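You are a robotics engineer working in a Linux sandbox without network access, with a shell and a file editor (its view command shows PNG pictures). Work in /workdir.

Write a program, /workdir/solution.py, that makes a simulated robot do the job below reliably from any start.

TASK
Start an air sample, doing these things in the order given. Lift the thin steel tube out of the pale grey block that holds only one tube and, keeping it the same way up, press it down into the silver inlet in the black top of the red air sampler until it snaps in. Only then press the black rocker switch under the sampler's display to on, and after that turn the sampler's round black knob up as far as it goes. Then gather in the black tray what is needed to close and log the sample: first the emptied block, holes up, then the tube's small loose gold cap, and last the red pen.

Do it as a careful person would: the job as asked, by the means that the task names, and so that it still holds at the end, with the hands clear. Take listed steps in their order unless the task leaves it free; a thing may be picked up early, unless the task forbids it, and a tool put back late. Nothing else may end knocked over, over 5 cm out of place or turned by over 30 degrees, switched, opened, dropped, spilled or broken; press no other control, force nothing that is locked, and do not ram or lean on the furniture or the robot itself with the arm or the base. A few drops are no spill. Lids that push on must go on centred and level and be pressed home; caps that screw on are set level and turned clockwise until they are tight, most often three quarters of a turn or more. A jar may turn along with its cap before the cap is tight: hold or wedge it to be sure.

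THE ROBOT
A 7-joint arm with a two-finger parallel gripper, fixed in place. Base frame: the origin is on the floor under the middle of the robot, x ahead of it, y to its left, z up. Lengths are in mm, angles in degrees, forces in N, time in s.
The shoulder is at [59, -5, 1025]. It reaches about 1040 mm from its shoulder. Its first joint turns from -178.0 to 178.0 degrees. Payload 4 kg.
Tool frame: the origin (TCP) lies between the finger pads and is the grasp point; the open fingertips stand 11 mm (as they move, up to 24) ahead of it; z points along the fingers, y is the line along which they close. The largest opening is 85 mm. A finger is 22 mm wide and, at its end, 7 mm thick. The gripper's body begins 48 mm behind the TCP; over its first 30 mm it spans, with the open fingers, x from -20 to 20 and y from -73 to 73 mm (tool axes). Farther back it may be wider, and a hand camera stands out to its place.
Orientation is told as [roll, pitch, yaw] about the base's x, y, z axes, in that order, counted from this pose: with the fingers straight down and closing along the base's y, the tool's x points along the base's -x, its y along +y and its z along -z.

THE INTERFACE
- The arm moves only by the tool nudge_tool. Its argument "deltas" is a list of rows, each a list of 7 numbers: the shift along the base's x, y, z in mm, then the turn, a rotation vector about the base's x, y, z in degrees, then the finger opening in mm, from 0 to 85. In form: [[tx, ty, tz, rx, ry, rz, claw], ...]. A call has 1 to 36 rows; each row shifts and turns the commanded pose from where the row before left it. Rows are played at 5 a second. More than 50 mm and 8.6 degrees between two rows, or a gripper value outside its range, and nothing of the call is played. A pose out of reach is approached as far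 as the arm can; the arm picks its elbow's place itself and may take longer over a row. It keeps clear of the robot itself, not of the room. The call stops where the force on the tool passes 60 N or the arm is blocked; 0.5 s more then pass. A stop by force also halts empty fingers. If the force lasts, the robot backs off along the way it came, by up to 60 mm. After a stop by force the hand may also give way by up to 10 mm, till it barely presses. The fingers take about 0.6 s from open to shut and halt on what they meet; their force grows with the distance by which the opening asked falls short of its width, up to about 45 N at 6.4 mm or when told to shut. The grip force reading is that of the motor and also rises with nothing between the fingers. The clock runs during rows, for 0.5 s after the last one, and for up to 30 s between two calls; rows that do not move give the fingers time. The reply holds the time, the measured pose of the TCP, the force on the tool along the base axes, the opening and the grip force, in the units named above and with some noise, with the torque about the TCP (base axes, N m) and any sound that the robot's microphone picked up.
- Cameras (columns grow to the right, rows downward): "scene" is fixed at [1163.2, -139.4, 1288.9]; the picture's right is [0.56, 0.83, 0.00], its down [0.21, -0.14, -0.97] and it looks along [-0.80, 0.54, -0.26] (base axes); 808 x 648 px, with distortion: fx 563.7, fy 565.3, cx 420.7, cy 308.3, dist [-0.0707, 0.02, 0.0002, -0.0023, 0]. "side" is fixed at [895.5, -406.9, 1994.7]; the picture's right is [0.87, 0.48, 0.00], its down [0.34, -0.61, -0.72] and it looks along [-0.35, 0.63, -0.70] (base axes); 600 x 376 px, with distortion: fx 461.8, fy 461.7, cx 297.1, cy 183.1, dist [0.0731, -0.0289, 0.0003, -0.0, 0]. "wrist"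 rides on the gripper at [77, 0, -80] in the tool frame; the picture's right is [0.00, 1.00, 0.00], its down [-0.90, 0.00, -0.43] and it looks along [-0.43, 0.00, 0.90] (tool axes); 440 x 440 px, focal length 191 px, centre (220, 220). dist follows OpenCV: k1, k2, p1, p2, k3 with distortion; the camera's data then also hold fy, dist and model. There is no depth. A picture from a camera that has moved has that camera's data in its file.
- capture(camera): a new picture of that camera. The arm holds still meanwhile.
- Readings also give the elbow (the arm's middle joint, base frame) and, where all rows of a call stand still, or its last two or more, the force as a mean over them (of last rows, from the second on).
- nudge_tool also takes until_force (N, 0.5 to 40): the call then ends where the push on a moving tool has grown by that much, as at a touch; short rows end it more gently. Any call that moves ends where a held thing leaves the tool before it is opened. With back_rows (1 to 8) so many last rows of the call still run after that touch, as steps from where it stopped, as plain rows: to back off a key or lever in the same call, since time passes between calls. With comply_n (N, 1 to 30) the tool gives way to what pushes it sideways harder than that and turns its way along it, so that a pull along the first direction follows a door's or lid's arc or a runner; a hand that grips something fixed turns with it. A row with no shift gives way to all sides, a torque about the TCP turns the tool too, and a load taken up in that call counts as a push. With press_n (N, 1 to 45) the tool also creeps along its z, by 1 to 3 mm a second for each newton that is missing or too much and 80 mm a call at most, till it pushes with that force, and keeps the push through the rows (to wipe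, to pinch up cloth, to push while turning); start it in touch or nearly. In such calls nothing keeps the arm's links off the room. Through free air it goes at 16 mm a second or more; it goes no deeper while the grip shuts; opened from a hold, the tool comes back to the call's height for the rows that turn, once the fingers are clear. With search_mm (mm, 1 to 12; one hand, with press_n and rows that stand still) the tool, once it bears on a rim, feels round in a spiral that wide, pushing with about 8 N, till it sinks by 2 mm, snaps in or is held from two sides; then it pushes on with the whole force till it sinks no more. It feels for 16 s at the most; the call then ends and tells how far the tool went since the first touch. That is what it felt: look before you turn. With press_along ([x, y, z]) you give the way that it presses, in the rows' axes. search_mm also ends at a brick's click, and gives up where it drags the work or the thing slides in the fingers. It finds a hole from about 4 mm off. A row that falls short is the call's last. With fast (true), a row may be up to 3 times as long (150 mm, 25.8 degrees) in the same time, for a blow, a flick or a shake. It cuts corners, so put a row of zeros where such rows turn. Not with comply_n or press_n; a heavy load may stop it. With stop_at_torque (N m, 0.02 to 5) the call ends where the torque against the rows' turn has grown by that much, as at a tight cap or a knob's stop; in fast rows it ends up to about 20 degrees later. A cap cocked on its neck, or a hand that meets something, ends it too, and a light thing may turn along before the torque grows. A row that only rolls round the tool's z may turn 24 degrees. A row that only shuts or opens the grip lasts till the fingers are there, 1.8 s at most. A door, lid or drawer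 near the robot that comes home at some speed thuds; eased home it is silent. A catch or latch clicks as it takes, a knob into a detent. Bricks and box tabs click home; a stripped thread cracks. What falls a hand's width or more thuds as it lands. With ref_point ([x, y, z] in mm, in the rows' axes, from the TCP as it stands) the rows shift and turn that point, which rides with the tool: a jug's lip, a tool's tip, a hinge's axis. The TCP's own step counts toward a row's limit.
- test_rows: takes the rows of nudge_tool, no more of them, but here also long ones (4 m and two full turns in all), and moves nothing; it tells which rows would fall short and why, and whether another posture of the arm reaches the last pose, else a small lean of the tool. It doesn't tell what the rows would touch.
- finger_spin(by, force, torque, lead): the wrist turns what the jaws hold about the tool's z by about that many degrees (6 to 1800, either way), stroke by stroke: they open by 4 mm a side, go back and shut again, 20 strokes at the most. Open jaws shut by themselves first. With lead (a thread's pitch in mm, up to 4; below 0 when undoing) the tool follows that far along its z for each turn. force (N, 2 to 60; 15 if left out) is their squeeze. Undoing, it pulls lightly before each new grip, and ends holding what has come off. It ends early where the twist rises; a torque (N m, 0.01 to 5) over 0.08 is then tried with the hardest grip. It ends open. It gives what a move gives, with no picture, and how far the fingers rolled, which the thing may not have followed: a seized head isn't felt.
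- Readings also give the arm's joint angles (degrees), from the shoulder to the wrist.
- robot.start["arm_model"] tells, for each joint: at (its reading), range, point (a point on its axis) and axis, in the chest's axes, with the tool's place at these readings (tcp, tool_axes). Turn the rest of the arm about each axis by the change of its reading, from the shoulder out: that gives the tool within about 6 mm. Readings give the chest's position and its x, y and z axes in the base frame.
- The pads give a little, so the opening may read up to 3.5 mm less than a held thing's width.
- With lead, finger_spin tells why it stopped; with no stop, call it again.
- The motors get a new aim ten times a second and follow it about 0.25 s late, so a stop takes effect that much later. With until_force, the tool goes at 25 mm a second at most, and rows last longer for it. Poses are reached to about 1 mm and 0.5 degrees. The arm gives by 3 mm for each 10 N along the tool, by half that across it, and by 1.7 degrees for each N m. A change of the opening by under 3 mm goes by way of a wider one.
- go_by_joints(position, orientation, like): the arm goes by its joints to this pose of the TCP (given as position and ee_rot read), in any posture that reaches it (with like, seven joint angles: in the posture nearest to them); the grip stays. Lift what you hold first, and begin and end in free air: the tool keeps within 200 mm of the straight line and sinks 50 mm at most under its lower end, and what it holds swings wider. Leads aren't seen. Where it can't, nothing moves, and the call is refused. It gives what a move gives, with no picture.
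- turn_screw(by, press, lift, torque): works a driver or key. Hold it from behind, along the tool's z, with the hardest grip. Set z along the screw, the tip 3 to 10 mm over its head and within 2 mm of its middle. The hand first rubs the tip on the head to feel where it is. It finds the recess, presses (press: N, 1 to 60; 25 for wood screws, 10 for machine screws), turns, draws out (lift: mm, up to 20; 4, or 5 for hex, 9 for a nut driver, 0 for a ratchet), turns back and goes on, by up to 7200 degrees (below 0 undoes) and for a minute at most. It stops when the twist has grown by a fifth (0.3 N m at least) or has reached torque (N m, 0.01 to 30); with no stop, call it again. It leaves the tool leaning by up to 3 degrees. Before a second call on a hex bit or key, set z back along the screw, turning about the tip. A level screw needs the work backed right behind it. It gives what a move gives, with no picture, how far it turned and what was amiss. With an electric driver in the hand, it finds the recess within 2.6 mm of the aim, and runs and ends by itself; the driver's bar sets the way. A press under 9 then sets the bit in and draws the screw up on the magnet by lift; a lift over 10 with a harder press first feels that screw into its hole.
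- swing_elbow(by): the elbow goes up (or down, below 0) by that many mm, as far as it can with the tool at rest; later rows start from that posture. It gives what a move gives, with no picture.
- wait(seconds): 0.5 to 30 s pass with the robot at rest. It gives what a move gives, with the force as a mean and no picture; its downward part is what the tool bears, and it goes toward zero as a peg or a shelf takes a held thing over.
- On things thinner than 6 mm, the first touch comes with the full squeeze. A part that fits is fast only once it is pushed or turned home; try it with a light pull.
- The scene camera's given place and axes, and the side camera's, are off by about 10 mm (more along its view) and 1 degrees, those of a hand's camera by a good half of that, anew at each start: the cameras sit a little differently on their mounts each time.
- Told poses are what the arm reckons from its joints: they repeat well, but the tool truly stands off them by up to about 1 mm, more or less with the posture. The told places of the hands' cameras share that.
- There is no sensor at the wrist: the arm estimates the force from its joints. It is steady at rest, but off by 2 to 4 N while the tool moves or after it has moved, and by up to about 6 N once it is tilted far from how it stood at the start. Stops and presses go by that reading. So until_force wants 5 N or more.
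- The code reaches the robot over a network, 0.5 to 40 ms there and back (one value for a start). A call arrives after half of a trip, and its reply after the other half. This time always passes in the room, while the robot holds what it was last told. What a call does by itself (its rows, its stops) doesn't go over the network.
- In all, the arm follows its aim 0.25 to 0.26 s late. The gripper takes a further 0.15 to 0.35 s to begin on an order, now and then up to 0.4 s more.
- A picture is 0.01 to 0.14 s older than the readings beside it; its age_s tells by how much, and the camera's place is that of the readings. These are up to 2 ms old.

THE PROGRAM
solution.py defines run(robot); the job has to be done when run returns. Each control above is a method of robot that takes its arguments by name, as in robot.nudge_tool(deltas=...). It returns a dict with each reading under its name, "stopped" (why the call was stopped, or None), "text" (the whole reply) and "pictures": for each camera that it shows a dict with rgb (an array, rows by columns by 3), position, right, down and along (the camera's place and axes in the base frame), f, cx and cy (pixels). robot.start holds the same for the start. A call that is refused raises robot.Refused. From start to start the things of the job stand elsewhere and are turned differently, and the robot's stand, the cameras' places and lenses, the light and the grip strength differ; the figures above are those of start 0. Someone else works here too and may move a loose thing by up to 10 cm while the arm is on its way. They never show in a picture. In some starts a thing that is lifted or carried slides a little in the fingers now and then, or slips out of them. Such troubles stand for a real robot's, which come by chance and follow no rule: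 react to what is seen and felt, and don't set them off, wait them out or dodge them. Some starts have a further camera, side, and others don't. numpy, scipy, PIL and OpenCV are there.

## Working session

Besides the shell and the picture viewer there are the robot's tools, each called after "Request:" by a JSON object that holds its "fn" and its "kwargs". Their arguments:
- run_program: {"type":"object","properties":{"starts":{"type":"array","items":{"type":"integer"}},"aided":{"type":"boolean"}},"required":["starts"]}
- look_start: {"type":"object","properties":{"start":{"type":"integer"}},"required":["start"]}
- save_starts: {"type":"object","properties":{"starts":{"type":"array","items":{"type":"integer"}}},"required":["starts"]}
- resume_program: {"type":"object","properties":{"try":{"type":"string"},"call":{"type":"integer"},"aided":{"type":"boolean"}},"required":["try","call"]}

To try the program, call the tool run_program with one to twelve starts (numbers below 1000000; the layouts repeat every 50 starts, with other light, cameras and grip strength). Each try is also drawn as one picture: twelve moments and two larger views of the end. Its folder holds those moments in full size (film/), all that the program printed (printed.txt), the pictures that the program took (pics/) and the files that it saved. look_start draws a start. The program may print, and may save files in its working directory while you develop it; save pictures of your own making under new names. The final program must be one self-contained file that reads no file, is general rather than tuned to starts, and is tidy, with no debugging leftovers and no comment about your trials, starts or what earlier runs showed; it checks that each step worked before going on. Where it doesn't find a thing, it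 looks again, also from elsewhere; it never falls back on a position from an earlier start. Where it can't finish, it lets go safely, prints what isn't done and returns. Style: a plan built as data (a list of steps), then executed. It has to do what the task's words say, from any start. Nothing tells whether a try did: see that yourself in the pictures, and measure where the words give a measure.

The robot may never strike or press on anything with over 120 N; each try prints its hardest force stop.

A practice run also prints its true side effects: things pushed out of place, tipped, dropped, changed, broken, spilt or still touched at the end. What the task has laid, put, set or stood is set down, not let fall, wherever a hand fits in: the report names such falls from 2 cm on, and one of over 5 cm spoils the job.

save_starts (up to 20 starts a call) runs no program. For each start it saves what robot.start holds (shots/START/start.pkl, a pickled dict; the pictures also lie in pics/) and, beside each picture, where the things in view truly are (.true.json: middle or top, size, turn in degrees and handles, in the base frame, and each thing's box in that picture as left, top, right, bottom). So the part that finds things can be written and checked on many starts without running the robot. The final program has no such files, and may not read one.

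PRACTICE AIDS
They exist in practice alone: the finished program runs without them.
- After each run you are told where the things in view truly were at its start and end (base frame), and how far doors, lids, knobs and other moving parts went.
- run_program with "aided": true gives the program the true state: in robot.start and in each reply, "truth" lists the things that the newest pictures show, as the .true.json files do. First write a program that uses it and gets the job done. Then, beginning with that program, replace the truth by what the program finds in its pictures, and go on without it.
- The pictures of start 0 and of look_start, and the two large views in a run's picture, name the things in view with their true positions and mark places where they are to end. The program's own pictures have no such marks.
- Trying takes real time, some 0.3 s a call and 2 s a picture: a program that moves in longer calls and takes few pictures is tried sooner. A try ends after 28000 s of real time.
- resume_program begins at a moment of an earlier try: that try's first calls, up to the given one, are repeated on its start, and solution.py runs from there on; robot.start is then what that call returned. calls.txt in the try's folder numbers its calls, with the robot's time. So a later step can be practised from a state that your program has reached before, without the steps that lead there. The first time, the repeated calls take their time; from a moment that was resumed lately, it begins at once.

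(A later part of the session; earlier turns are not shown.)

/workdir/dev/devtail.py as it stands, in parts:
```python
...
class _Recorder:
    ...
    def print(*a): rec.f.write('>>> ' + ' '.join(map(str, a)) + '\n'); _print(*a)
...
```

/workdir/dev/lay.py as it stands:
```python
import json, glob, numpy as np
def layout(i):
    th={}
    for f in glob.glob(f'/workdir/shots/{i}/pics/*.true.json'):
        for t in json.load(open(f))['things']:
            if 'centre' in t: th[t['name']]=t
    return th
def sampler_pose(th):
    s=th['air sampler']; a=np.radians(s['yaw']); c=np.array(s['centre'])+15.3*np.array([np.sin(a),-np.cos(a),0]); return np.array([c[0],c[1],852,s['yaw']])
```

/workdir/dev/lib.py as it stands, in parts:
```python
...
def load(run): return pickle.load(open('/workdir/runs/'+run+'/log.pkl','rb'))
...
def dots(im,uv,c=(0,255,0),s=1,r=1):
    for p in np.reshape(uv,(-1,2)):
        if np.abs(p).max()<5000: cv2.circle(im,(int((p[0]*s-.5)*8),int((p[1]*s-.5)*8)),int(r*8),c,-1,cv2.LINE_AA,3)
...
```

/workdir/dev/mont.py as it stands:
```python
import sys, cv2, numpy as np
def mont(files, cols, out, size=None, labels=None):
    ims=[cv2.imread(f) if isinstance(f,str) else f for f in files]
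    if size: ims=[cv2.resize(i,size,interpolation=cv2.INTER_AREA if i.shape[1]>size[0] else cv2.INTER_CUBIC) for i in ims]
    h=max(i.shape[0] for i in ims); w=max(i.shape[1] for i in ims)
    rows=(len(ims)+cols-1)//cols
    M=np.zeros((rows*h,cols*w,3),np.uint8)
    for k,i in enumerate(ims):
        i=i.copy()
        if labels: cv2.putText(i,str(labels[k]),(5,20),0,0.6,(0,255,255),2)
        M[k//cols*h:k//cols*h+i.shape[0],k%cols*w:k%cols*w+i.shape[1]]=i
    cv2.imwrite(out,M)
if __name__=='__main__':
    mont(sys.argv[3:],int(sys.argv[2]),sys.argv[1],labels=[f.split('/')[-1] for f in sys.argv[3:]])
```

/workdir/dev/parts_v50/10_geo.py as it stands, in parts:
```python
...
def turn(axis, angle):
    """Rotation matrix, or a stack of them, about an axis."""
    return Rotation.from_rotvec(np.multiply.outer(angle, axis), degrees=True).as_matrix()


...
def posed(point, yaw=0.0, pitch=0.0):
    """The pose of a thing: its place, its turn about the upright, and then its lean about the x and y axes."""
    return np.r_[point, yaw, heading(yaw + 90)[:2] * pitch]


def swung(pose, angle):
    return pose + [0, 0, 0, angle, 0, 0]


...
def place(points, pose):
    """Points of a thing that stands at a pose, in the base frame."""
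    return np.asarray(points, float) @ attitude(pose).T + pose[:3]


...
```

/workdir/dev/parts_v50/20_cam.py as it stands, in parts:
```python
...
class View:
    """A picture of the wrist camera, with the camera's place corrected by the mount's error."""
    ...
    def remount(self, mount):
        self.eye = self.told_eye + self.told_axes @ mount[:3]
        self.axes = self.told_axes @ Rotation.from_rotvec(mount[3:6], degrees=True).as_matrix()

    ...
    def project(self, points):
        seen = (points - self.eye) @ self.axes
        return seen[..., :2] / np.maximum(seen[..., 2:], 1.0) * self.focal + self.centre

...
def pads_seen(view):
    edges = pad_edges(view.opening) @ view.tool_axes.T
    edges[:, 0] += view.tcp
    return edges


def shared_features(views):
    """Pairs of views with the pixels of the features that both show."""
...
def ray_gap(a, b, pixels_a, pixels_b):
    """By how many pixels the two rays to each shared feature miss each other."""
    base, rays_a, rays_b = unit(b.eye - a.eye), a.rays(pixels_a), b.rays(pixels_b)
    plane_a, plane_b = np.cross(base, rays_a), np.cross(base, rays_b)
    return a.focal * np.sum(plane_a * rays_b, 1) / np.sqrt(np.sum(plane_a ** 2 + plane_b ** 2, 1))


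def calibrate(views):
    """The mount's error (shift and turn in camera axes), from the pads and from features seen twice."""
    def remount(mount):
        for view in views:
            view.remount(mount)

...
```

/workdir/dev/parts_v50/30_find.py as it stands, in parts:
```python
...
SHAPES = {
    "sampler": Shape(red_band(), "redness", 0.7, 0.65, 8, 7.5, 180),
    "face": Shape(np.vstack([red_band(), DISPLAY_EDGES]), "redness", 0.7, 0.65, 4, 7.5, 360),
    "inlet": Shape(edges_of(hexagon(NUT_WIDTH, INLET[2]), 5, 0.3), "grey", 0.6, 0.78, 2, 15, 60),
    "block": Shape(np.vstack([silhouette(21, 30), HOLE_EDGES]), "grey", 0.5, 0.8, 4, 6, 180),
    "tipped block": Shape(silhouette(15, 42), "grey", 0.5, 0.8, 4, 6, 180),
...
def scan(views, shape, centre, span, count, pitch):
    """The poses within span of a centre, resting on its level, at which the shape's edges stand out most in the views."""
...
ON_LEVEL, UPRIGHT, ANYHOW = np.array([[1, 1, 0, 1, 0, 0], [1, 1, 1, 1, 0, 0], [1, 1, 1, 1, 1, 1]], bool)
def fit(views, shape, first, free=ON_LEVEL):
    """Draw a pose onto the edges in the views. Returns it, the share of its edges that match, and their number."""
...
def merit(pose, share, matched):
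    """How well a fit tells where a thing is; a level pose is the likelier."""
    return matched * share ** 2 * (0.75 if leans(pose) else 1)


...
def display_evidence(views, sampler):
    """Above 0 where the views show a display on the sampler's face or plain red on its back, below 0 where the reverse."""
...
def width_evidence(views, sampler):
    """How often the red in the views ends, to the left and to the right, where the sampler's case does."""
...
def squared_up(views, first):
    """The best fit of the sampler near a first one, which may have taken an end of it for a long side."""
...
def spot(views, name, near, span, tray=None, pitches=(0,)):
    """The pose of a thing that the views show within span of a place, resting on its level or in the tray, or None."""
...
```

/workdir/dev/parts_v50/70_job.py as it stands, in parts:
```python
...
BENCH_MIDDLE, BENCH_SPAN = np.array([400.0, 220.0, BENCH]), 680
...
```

View /workdir/dev/a.png

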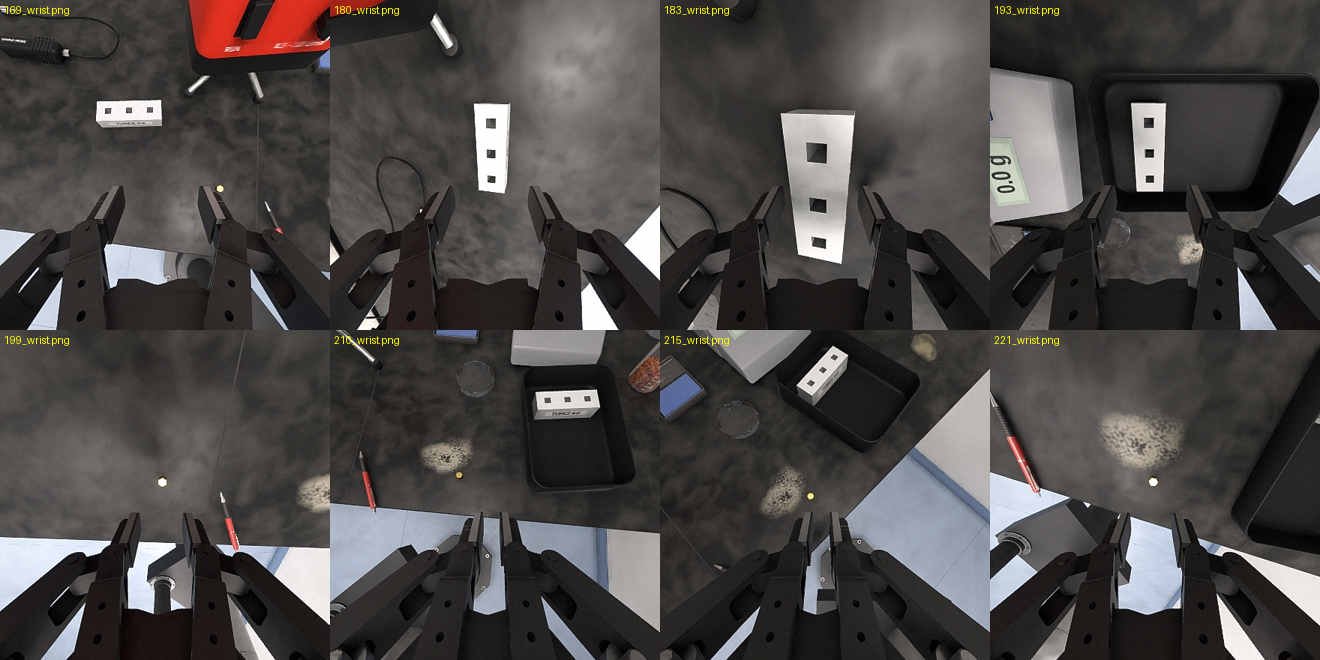

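```bash
cd /workdir; python - <<'E'
from PIL import Image, ImageDraw
import glob
fs=sorted(glob.glob('/workdir/runs/055_start316/pics/*_wrist.png'))[-15:-11]+sorted(glob.glob('/workdir/runs/056_start333/pics/*_wrist.png'))[6:14]
M=Image.new('RGB',(1320,990))
for i,f in enumerate(fs):
    M.paste(Image.open(f).convert('RGB').resize((330,330)),(330*(i%4),330*(i//4))); ImageDraw.Draw(M).text((330*(i%4)+4,330*(i//4)+4),f[-22:],fill=(255,255,0))
M.save('/workdir/dev/a.png')
E
cat dev/lib.py | head -30; ls runs/056_start333/pics | head -4; cat runs/056_start333/pics/$(ls runs/056_start333/pics | grep wrist.json | sed -n 3p)
```

```text
import glob, pickle, sys, time
for f in sorted(glob.glob('/workdir/parts/[0-9]*.py')): exec(compile(open(f).read(),f,'exec'))
sys.path.insert(0,'/workdir/dev')
from mont import mont
import lay
np.set_printoptions(precision=2,suppress=True,linewidth=170)
def load(run): return pickle.load(open('/workdir/runs/'+run+'/log.pkl','rb'))
def views_of(run,mount=np.zeros(6)):
    return {t:View(r['pictures'][c],r['arm']['width'],mount) for t,c,r in load(run) if c=='wrist'}
def tri(obs):
    A=np.zeros((3,3)); b=np.zeros(3)
    for v,uv in obs:
        d=v.rays(np.array(uv,float)); Q=np.eye(3)-np.outer(d,d); A+=Q; b+=Q@v.eye
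    P=np.linalg.solve(A,b); return P,[np.round(v.project(P)-uv,1) for v,uv in obs]
def bgr(v,g=0.75,s=1): 
    im=np.ascontiguousarray((255*(v.colour[...,::-1]/255)**g).astype(np.uint8))
    return im if s==1 else cv2.resize(im,None,fx=s,fy=s,interpolation=cv2.INTER_CUBIC)
def dots(im,uv,c=(0,255,0),s=1,r=1):
    for p in np.reshape(uv,(-1,2)):
        if np.abs(p).max()<5000: cv2.circle(im,(int((p[0]*s-.5)*8),int((p[1]*s-.5)*8)),int(r*8),c,-1,cv2.LINE_AA,3)
S7=[1,3,4,8,10,12,18,22,25,32,34,38]
000_scene.json
000_scene.png
000_side.json
000_side.png
{"position": [349.2, 201.5, 1388.5], "right": [0.5709, -0.8211, -0.0029], "down": [-0.816, -0.567, -0.1127], "along": [0.0908, 0.0667, -0.9936], "f": 191.4, "cx": 220.0, "cy": 220.0, "age_s": 0.048}
```

View /workdir/dev/a.png

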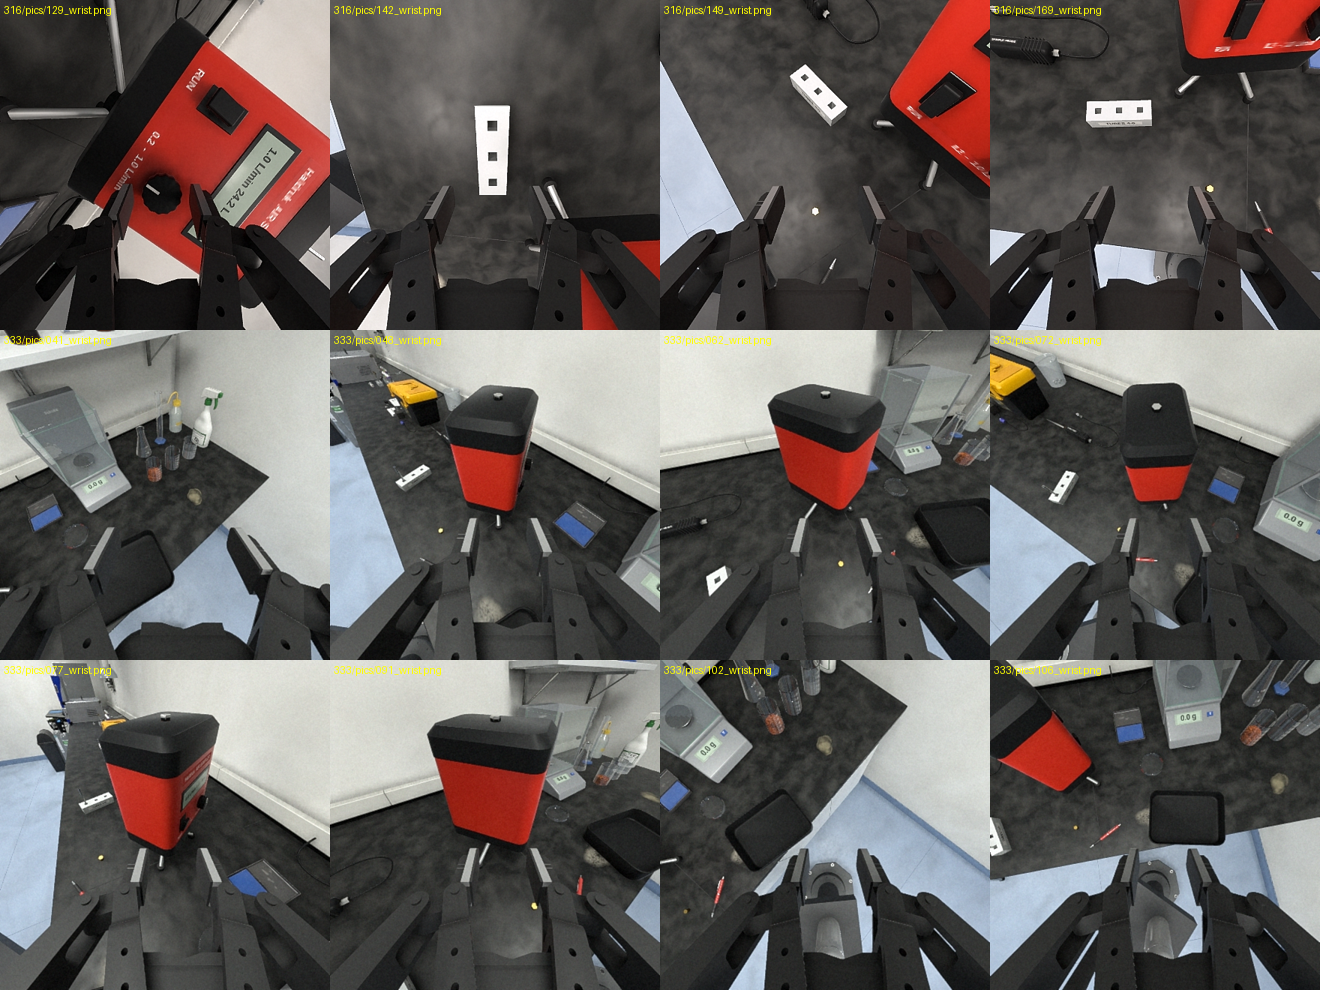

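```bash
cd /workdir; cat > dev/t102.py <<'E'
exec(open('/workdir/dev/lib.py').read())
import json
from PIL import Image
def pics(run,widths):
    out=[]
    fs=[f for f in sorted(glob.glob(f'/workdir/runs/{run}/pics/*_wrist.png')) if '000_' not in f]
    for i,f in enumerate(fs):
        d=json.load(open(f[:-3]+'json')); d['rgb']=np.array(Image.open(f).convert('RGB')); out.append((f[-13:-10],d))
    m=calibrate([View(d,85.1,np.zeros(6)) for _,d in out[:6]])
    return {k:View(d,85.1 if i<6 else widths,m) for i,(k,d) in enumerate(out)}
E
python - <<'E'
exec(open('/workdir/dev/t102.py').read())
V=pics('055_start316',62)
print('316 before',spot([V['142']],'block',posed([209,641,852]),30),'after',spot([V['149'],V['169']],'block',posed([209,641,852]),160))
V=pics('056_start333',40); ks=list(V); print(ks)
L=[V[k] for k in ks[6:11]]
true=posed([377,609,852],79)+posed(turn(Z,79)@[0,14,0])
for n in range(2,6):
    vs=L[:n][-3:]; sh=SHAPES['sampler']
    fits=[fit(vs,sh,f,ON_LEVEL) for f in scan(vs,sh,true,160,4,0)]; fits.sort(key=lambda f:-merit(*f))
    b=squared_up(vs,fits[0]); t=fit(vs,sh,true)
    print(n,'first',fits[0],'\n  squared',b,'\n  true',t,'disp',display_evidence(vs,b[0]),display_evidence(vs,swung(b[0],180)),'width',width_evidence(vs,b[0]),width_evidence(vs,t[0]),spot(vs,'sampler',true,160))
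E
```

```text
316 before [209.12 640.43 852.   143.18   0.     0.  ] after [179.07 714.67 852.   323.72   0.     0.  ]
['009', '013', '023', '032', '036', '041', '048', '062', '072', '077', '091', '102', '106', '115', '123', '127', '132', '152', '164', '174', '181', '195', '211', '217', '227', '231', '237', '244', '250', '256', '265', '285', '296', '304', '308', '319', '329', '333', '340', '345', '350', '354', '359', '362', '372', '377', '388', '393', '396', '406']
2 first (array([389.58, 611.72, 852.  ,  79.34,   0.  ,   0.  ]), np.float64(0.47058823529411764), np.int64(32)) 
  squared (array([389.58, 611.72, 852.  ,  79.34,   0.  ,   0.  ]), np.float64(0.47058823529411764), np.int64(32)) 
  true (array([383.59, 612.82, 852.  ,  78.87,   0.  ,   0.  ]), np.float64(0.4117647058823529), np.int64(28)) disp 0.5921295161041262 -0.5921295161041267 width 4 4 None
3 first (array([388.79, 607.29, 852.  ,  79.2 ,   0.  ,   0.  ]), np.float64(0.5609756097560976), np.int64(46)) 
  squared (array([388.79, 607.29, 852.  ,  79.2 ,   0.  ,   0.  ]), np.float64(0.5609756097560976), np.int64(46)) 
  true (array([381.32, 609.59, 852.  ,  76.15,   0.  ,   0.  ]), np.float64(0.47560975609756095), np.int64(39)) disp 0.5975086201708415 -0.5975086201708422 width 6 5 None
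4 first (array([386.35, 612.04, 852.  ,  79.8 ,   0.  ,   0.  ]), np.float64(0.524390243902439), np.int64(43)) 
  squared (array([386.35, 612.04, 852.  ,  79.8 ,   0.  ,   0.  ]), np.float64(0.524390243902439), np.int64(43)) 
  true (array([356.73, 617.87, 852.  ,  74.17,   0.  ,   0.  ]), np.float64(0.2804878048780488), np.int64(23)) disp 0.8128789344605983 -0.8128789344605987 width 6 1 None
5 first (array([385.8 , 608.52, 852.  ,  79.87,   0.  ,   0.  ]), np.float64(0.44285714285714284), np.int64(31)) 
  squared (array([350.79, 588.  , 852.  , 167.43,   0.  ,   0.  ]), np.float64(0.4823529411764706), np.int64(41)) 
  true (array([357.31, 616.77, 852.  ,  75.29,   0.  ,   0.  ]), np.float64(0.2716049382716049), np.int64(22)) disp 0.6790115683258058 -0.6790115683258058 width 2 1 None
```

```bash
cd /workdir; python - <<'E'
exec(open('/workdir/dev/t102.py').read())
def raw(run):
    out=[]
    for f in [f for f in sorted(glob.glob(f'/workdir/runs/{run}/pics/*_wrist.png')) if '000_' not in f]:
        d=json.load(open(f[:-3]+'json')); d['rgb']=np.array(Image.open(f).convert('RGB')); out.append(d)
    return out
R=raw('056_start333')
S=[View(d,85.1,np.zeros(6)) for d in R[:6]]
m=calibrate(S); print('mount',m)
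F=list(shared_features(S))
for a,b,pa,pb in F:
    g=ray_gap(a,b,pa,pb); print(S.index(a),S.index(b),len(g),(np.abs(g)<1).sum(),np.median(g[np.abs(g)<3]).round(2) if (np.abs(g)<3).any() else None)
for n,t in (('cap',[226,481]),('block',[37,699]),('tray',[479,167]),('sampler',[391.7,606.1])): print(n,spot(S,n,BENCH_MIDDLE,BENCH_SPAN),t)
L=[View(d,39.5,m) for d in R[6:17]]
m2=calibrate(L); print('mount from later views',m2)
sh=SHAPES['sampler']; true=posed([391.7,606.1,852],79)
for mm in (m,m2):
    for v in L+S: v.remount(mm)
    print([fit(L[:n][-3:],sh,true) for n in (2,3)], spot(S,'cap',BENCH_MIDDLE,BENCH_SPAN), spot(S,'block',BENCH_MIDDLE,BENCH_SPAN))
for v in L+S: v.remount(m)
ims=[]
for v in L[:4]+S[:4]:
    im=bgr(v,0.8,1); dots(im,v.project(place(sh.edges[:,0],true)),(0,255,0),1,1); dots(im,v.project(pads_seen(v)[:,0]),(255,255,0),1,0.6); ims.append(im)
mont(ims,4,'/workdir/dev/a.png')
E
```

```text
mount [-5.53 -1.86  2.49  0.19 -0.56  0.24]
0 1 133 99 0.05
0 2 76 41 -0.1
0 3 43 2 -0.49
0 4 55 32 -0.03
0 5 142 111 -0.38
1 2 117 67 -0.05
1 3 59 23 -0.03
1 4 138 98 -0.27
1 5 124 79 0.24
2 3 149 119 0.28
2 4 52 30 0.07
2 5 24 2 -0.14
3 4 45 14 -0.12
3 5 35 2 -0.58
4 5 86 54 0.07
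cap [224.13 480.49 852.     4.35   0.     0.  ] [226, 481]
block [ 34.5  698.94 852.    61.23   0.     0.  ] [37, 699]
tray [477.31 167.02 852.   122.7    0.     0.  ] [479, 167]
sampler [391.36 606.09 852.    79.58   0.     0.  ] [391.7, 606.1]
mount from later views [-5.51 -1.04  5.14  0.21 -0.51  0.26]
[(array([389.57, 611.72, 852.  ,  79.33,   0.  ,   0.  ]), np.float64(0.47058823529411764), np.int64(32)), (array([388.76, 607.3 , 852.  ,  79.21,   0.  ,   0.  ]), np.float64(0.5609756097560976), np.int64(46))] [224.13 480.49 852.     4.35   0.     0.  ] [ 34.5  698.94 852.    61.23   0.     0.  ]
[(array([389.5 , 610.8 , 852.  ,  79.24,   0.  ,   0.  ]), np.float64(0.6176470588235294), np.int64(42)), (array([388.76, 606.21, 852.  ,  79.17,   0.  ,   0.  ]), np.float64(0.6829268292682927), np.int64(56))] [224.5  479.24 852.    27.73   0.     0.  ] [ 36.42 697.06 852.    61.51   0.     0.  ]
```

View /workdir/dev/a.png

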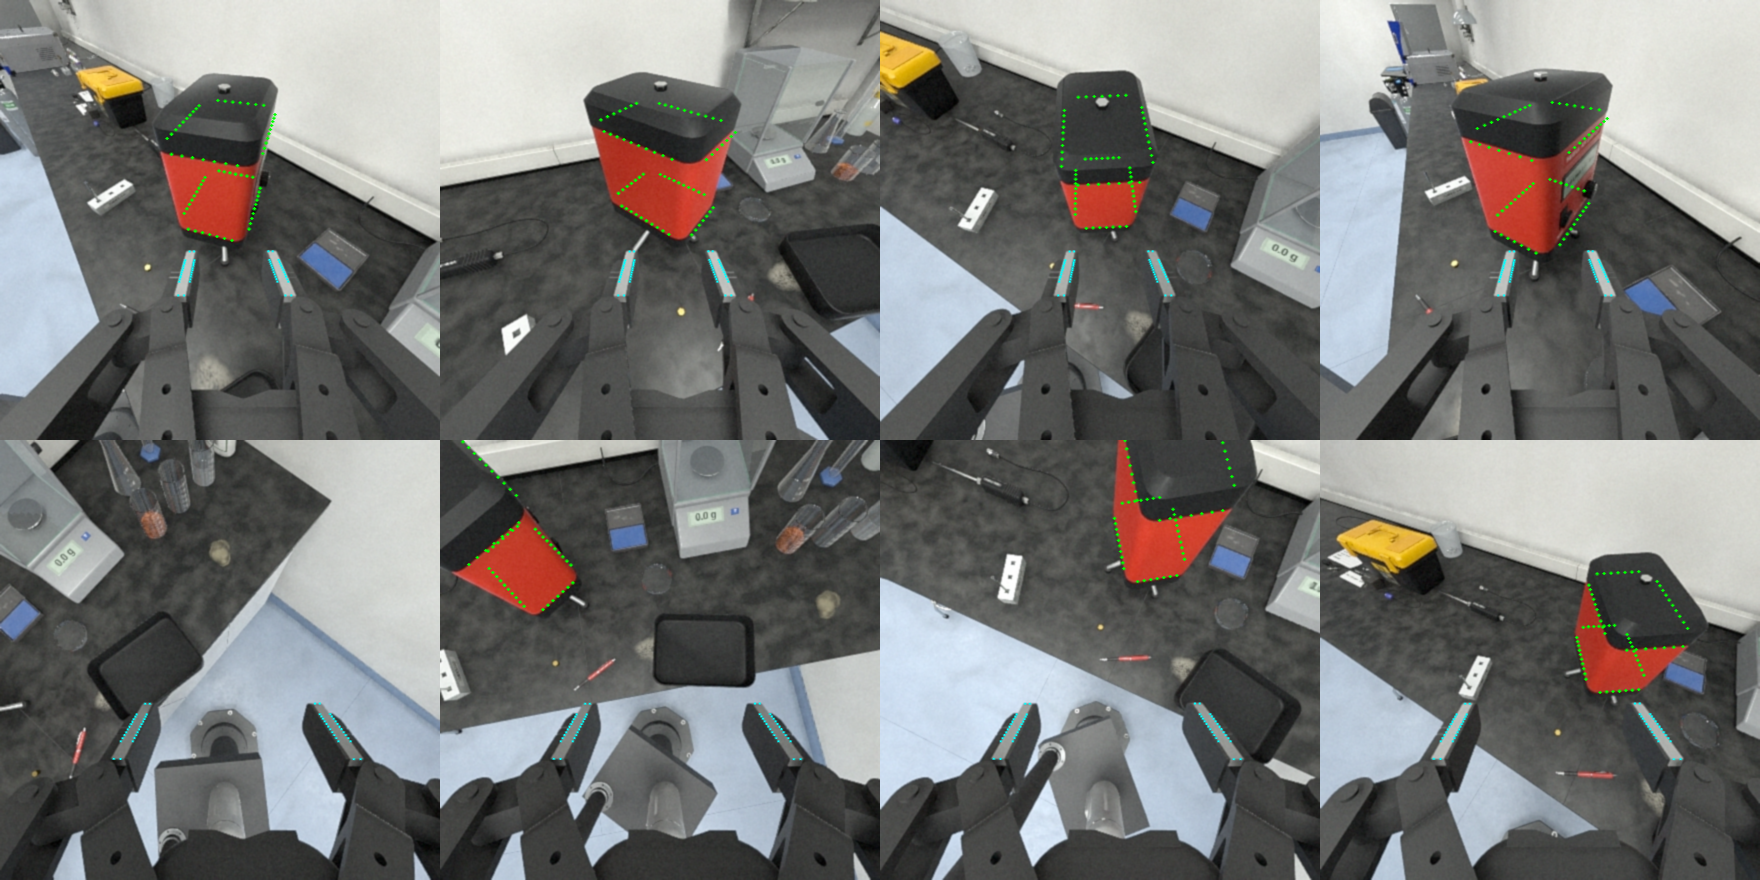

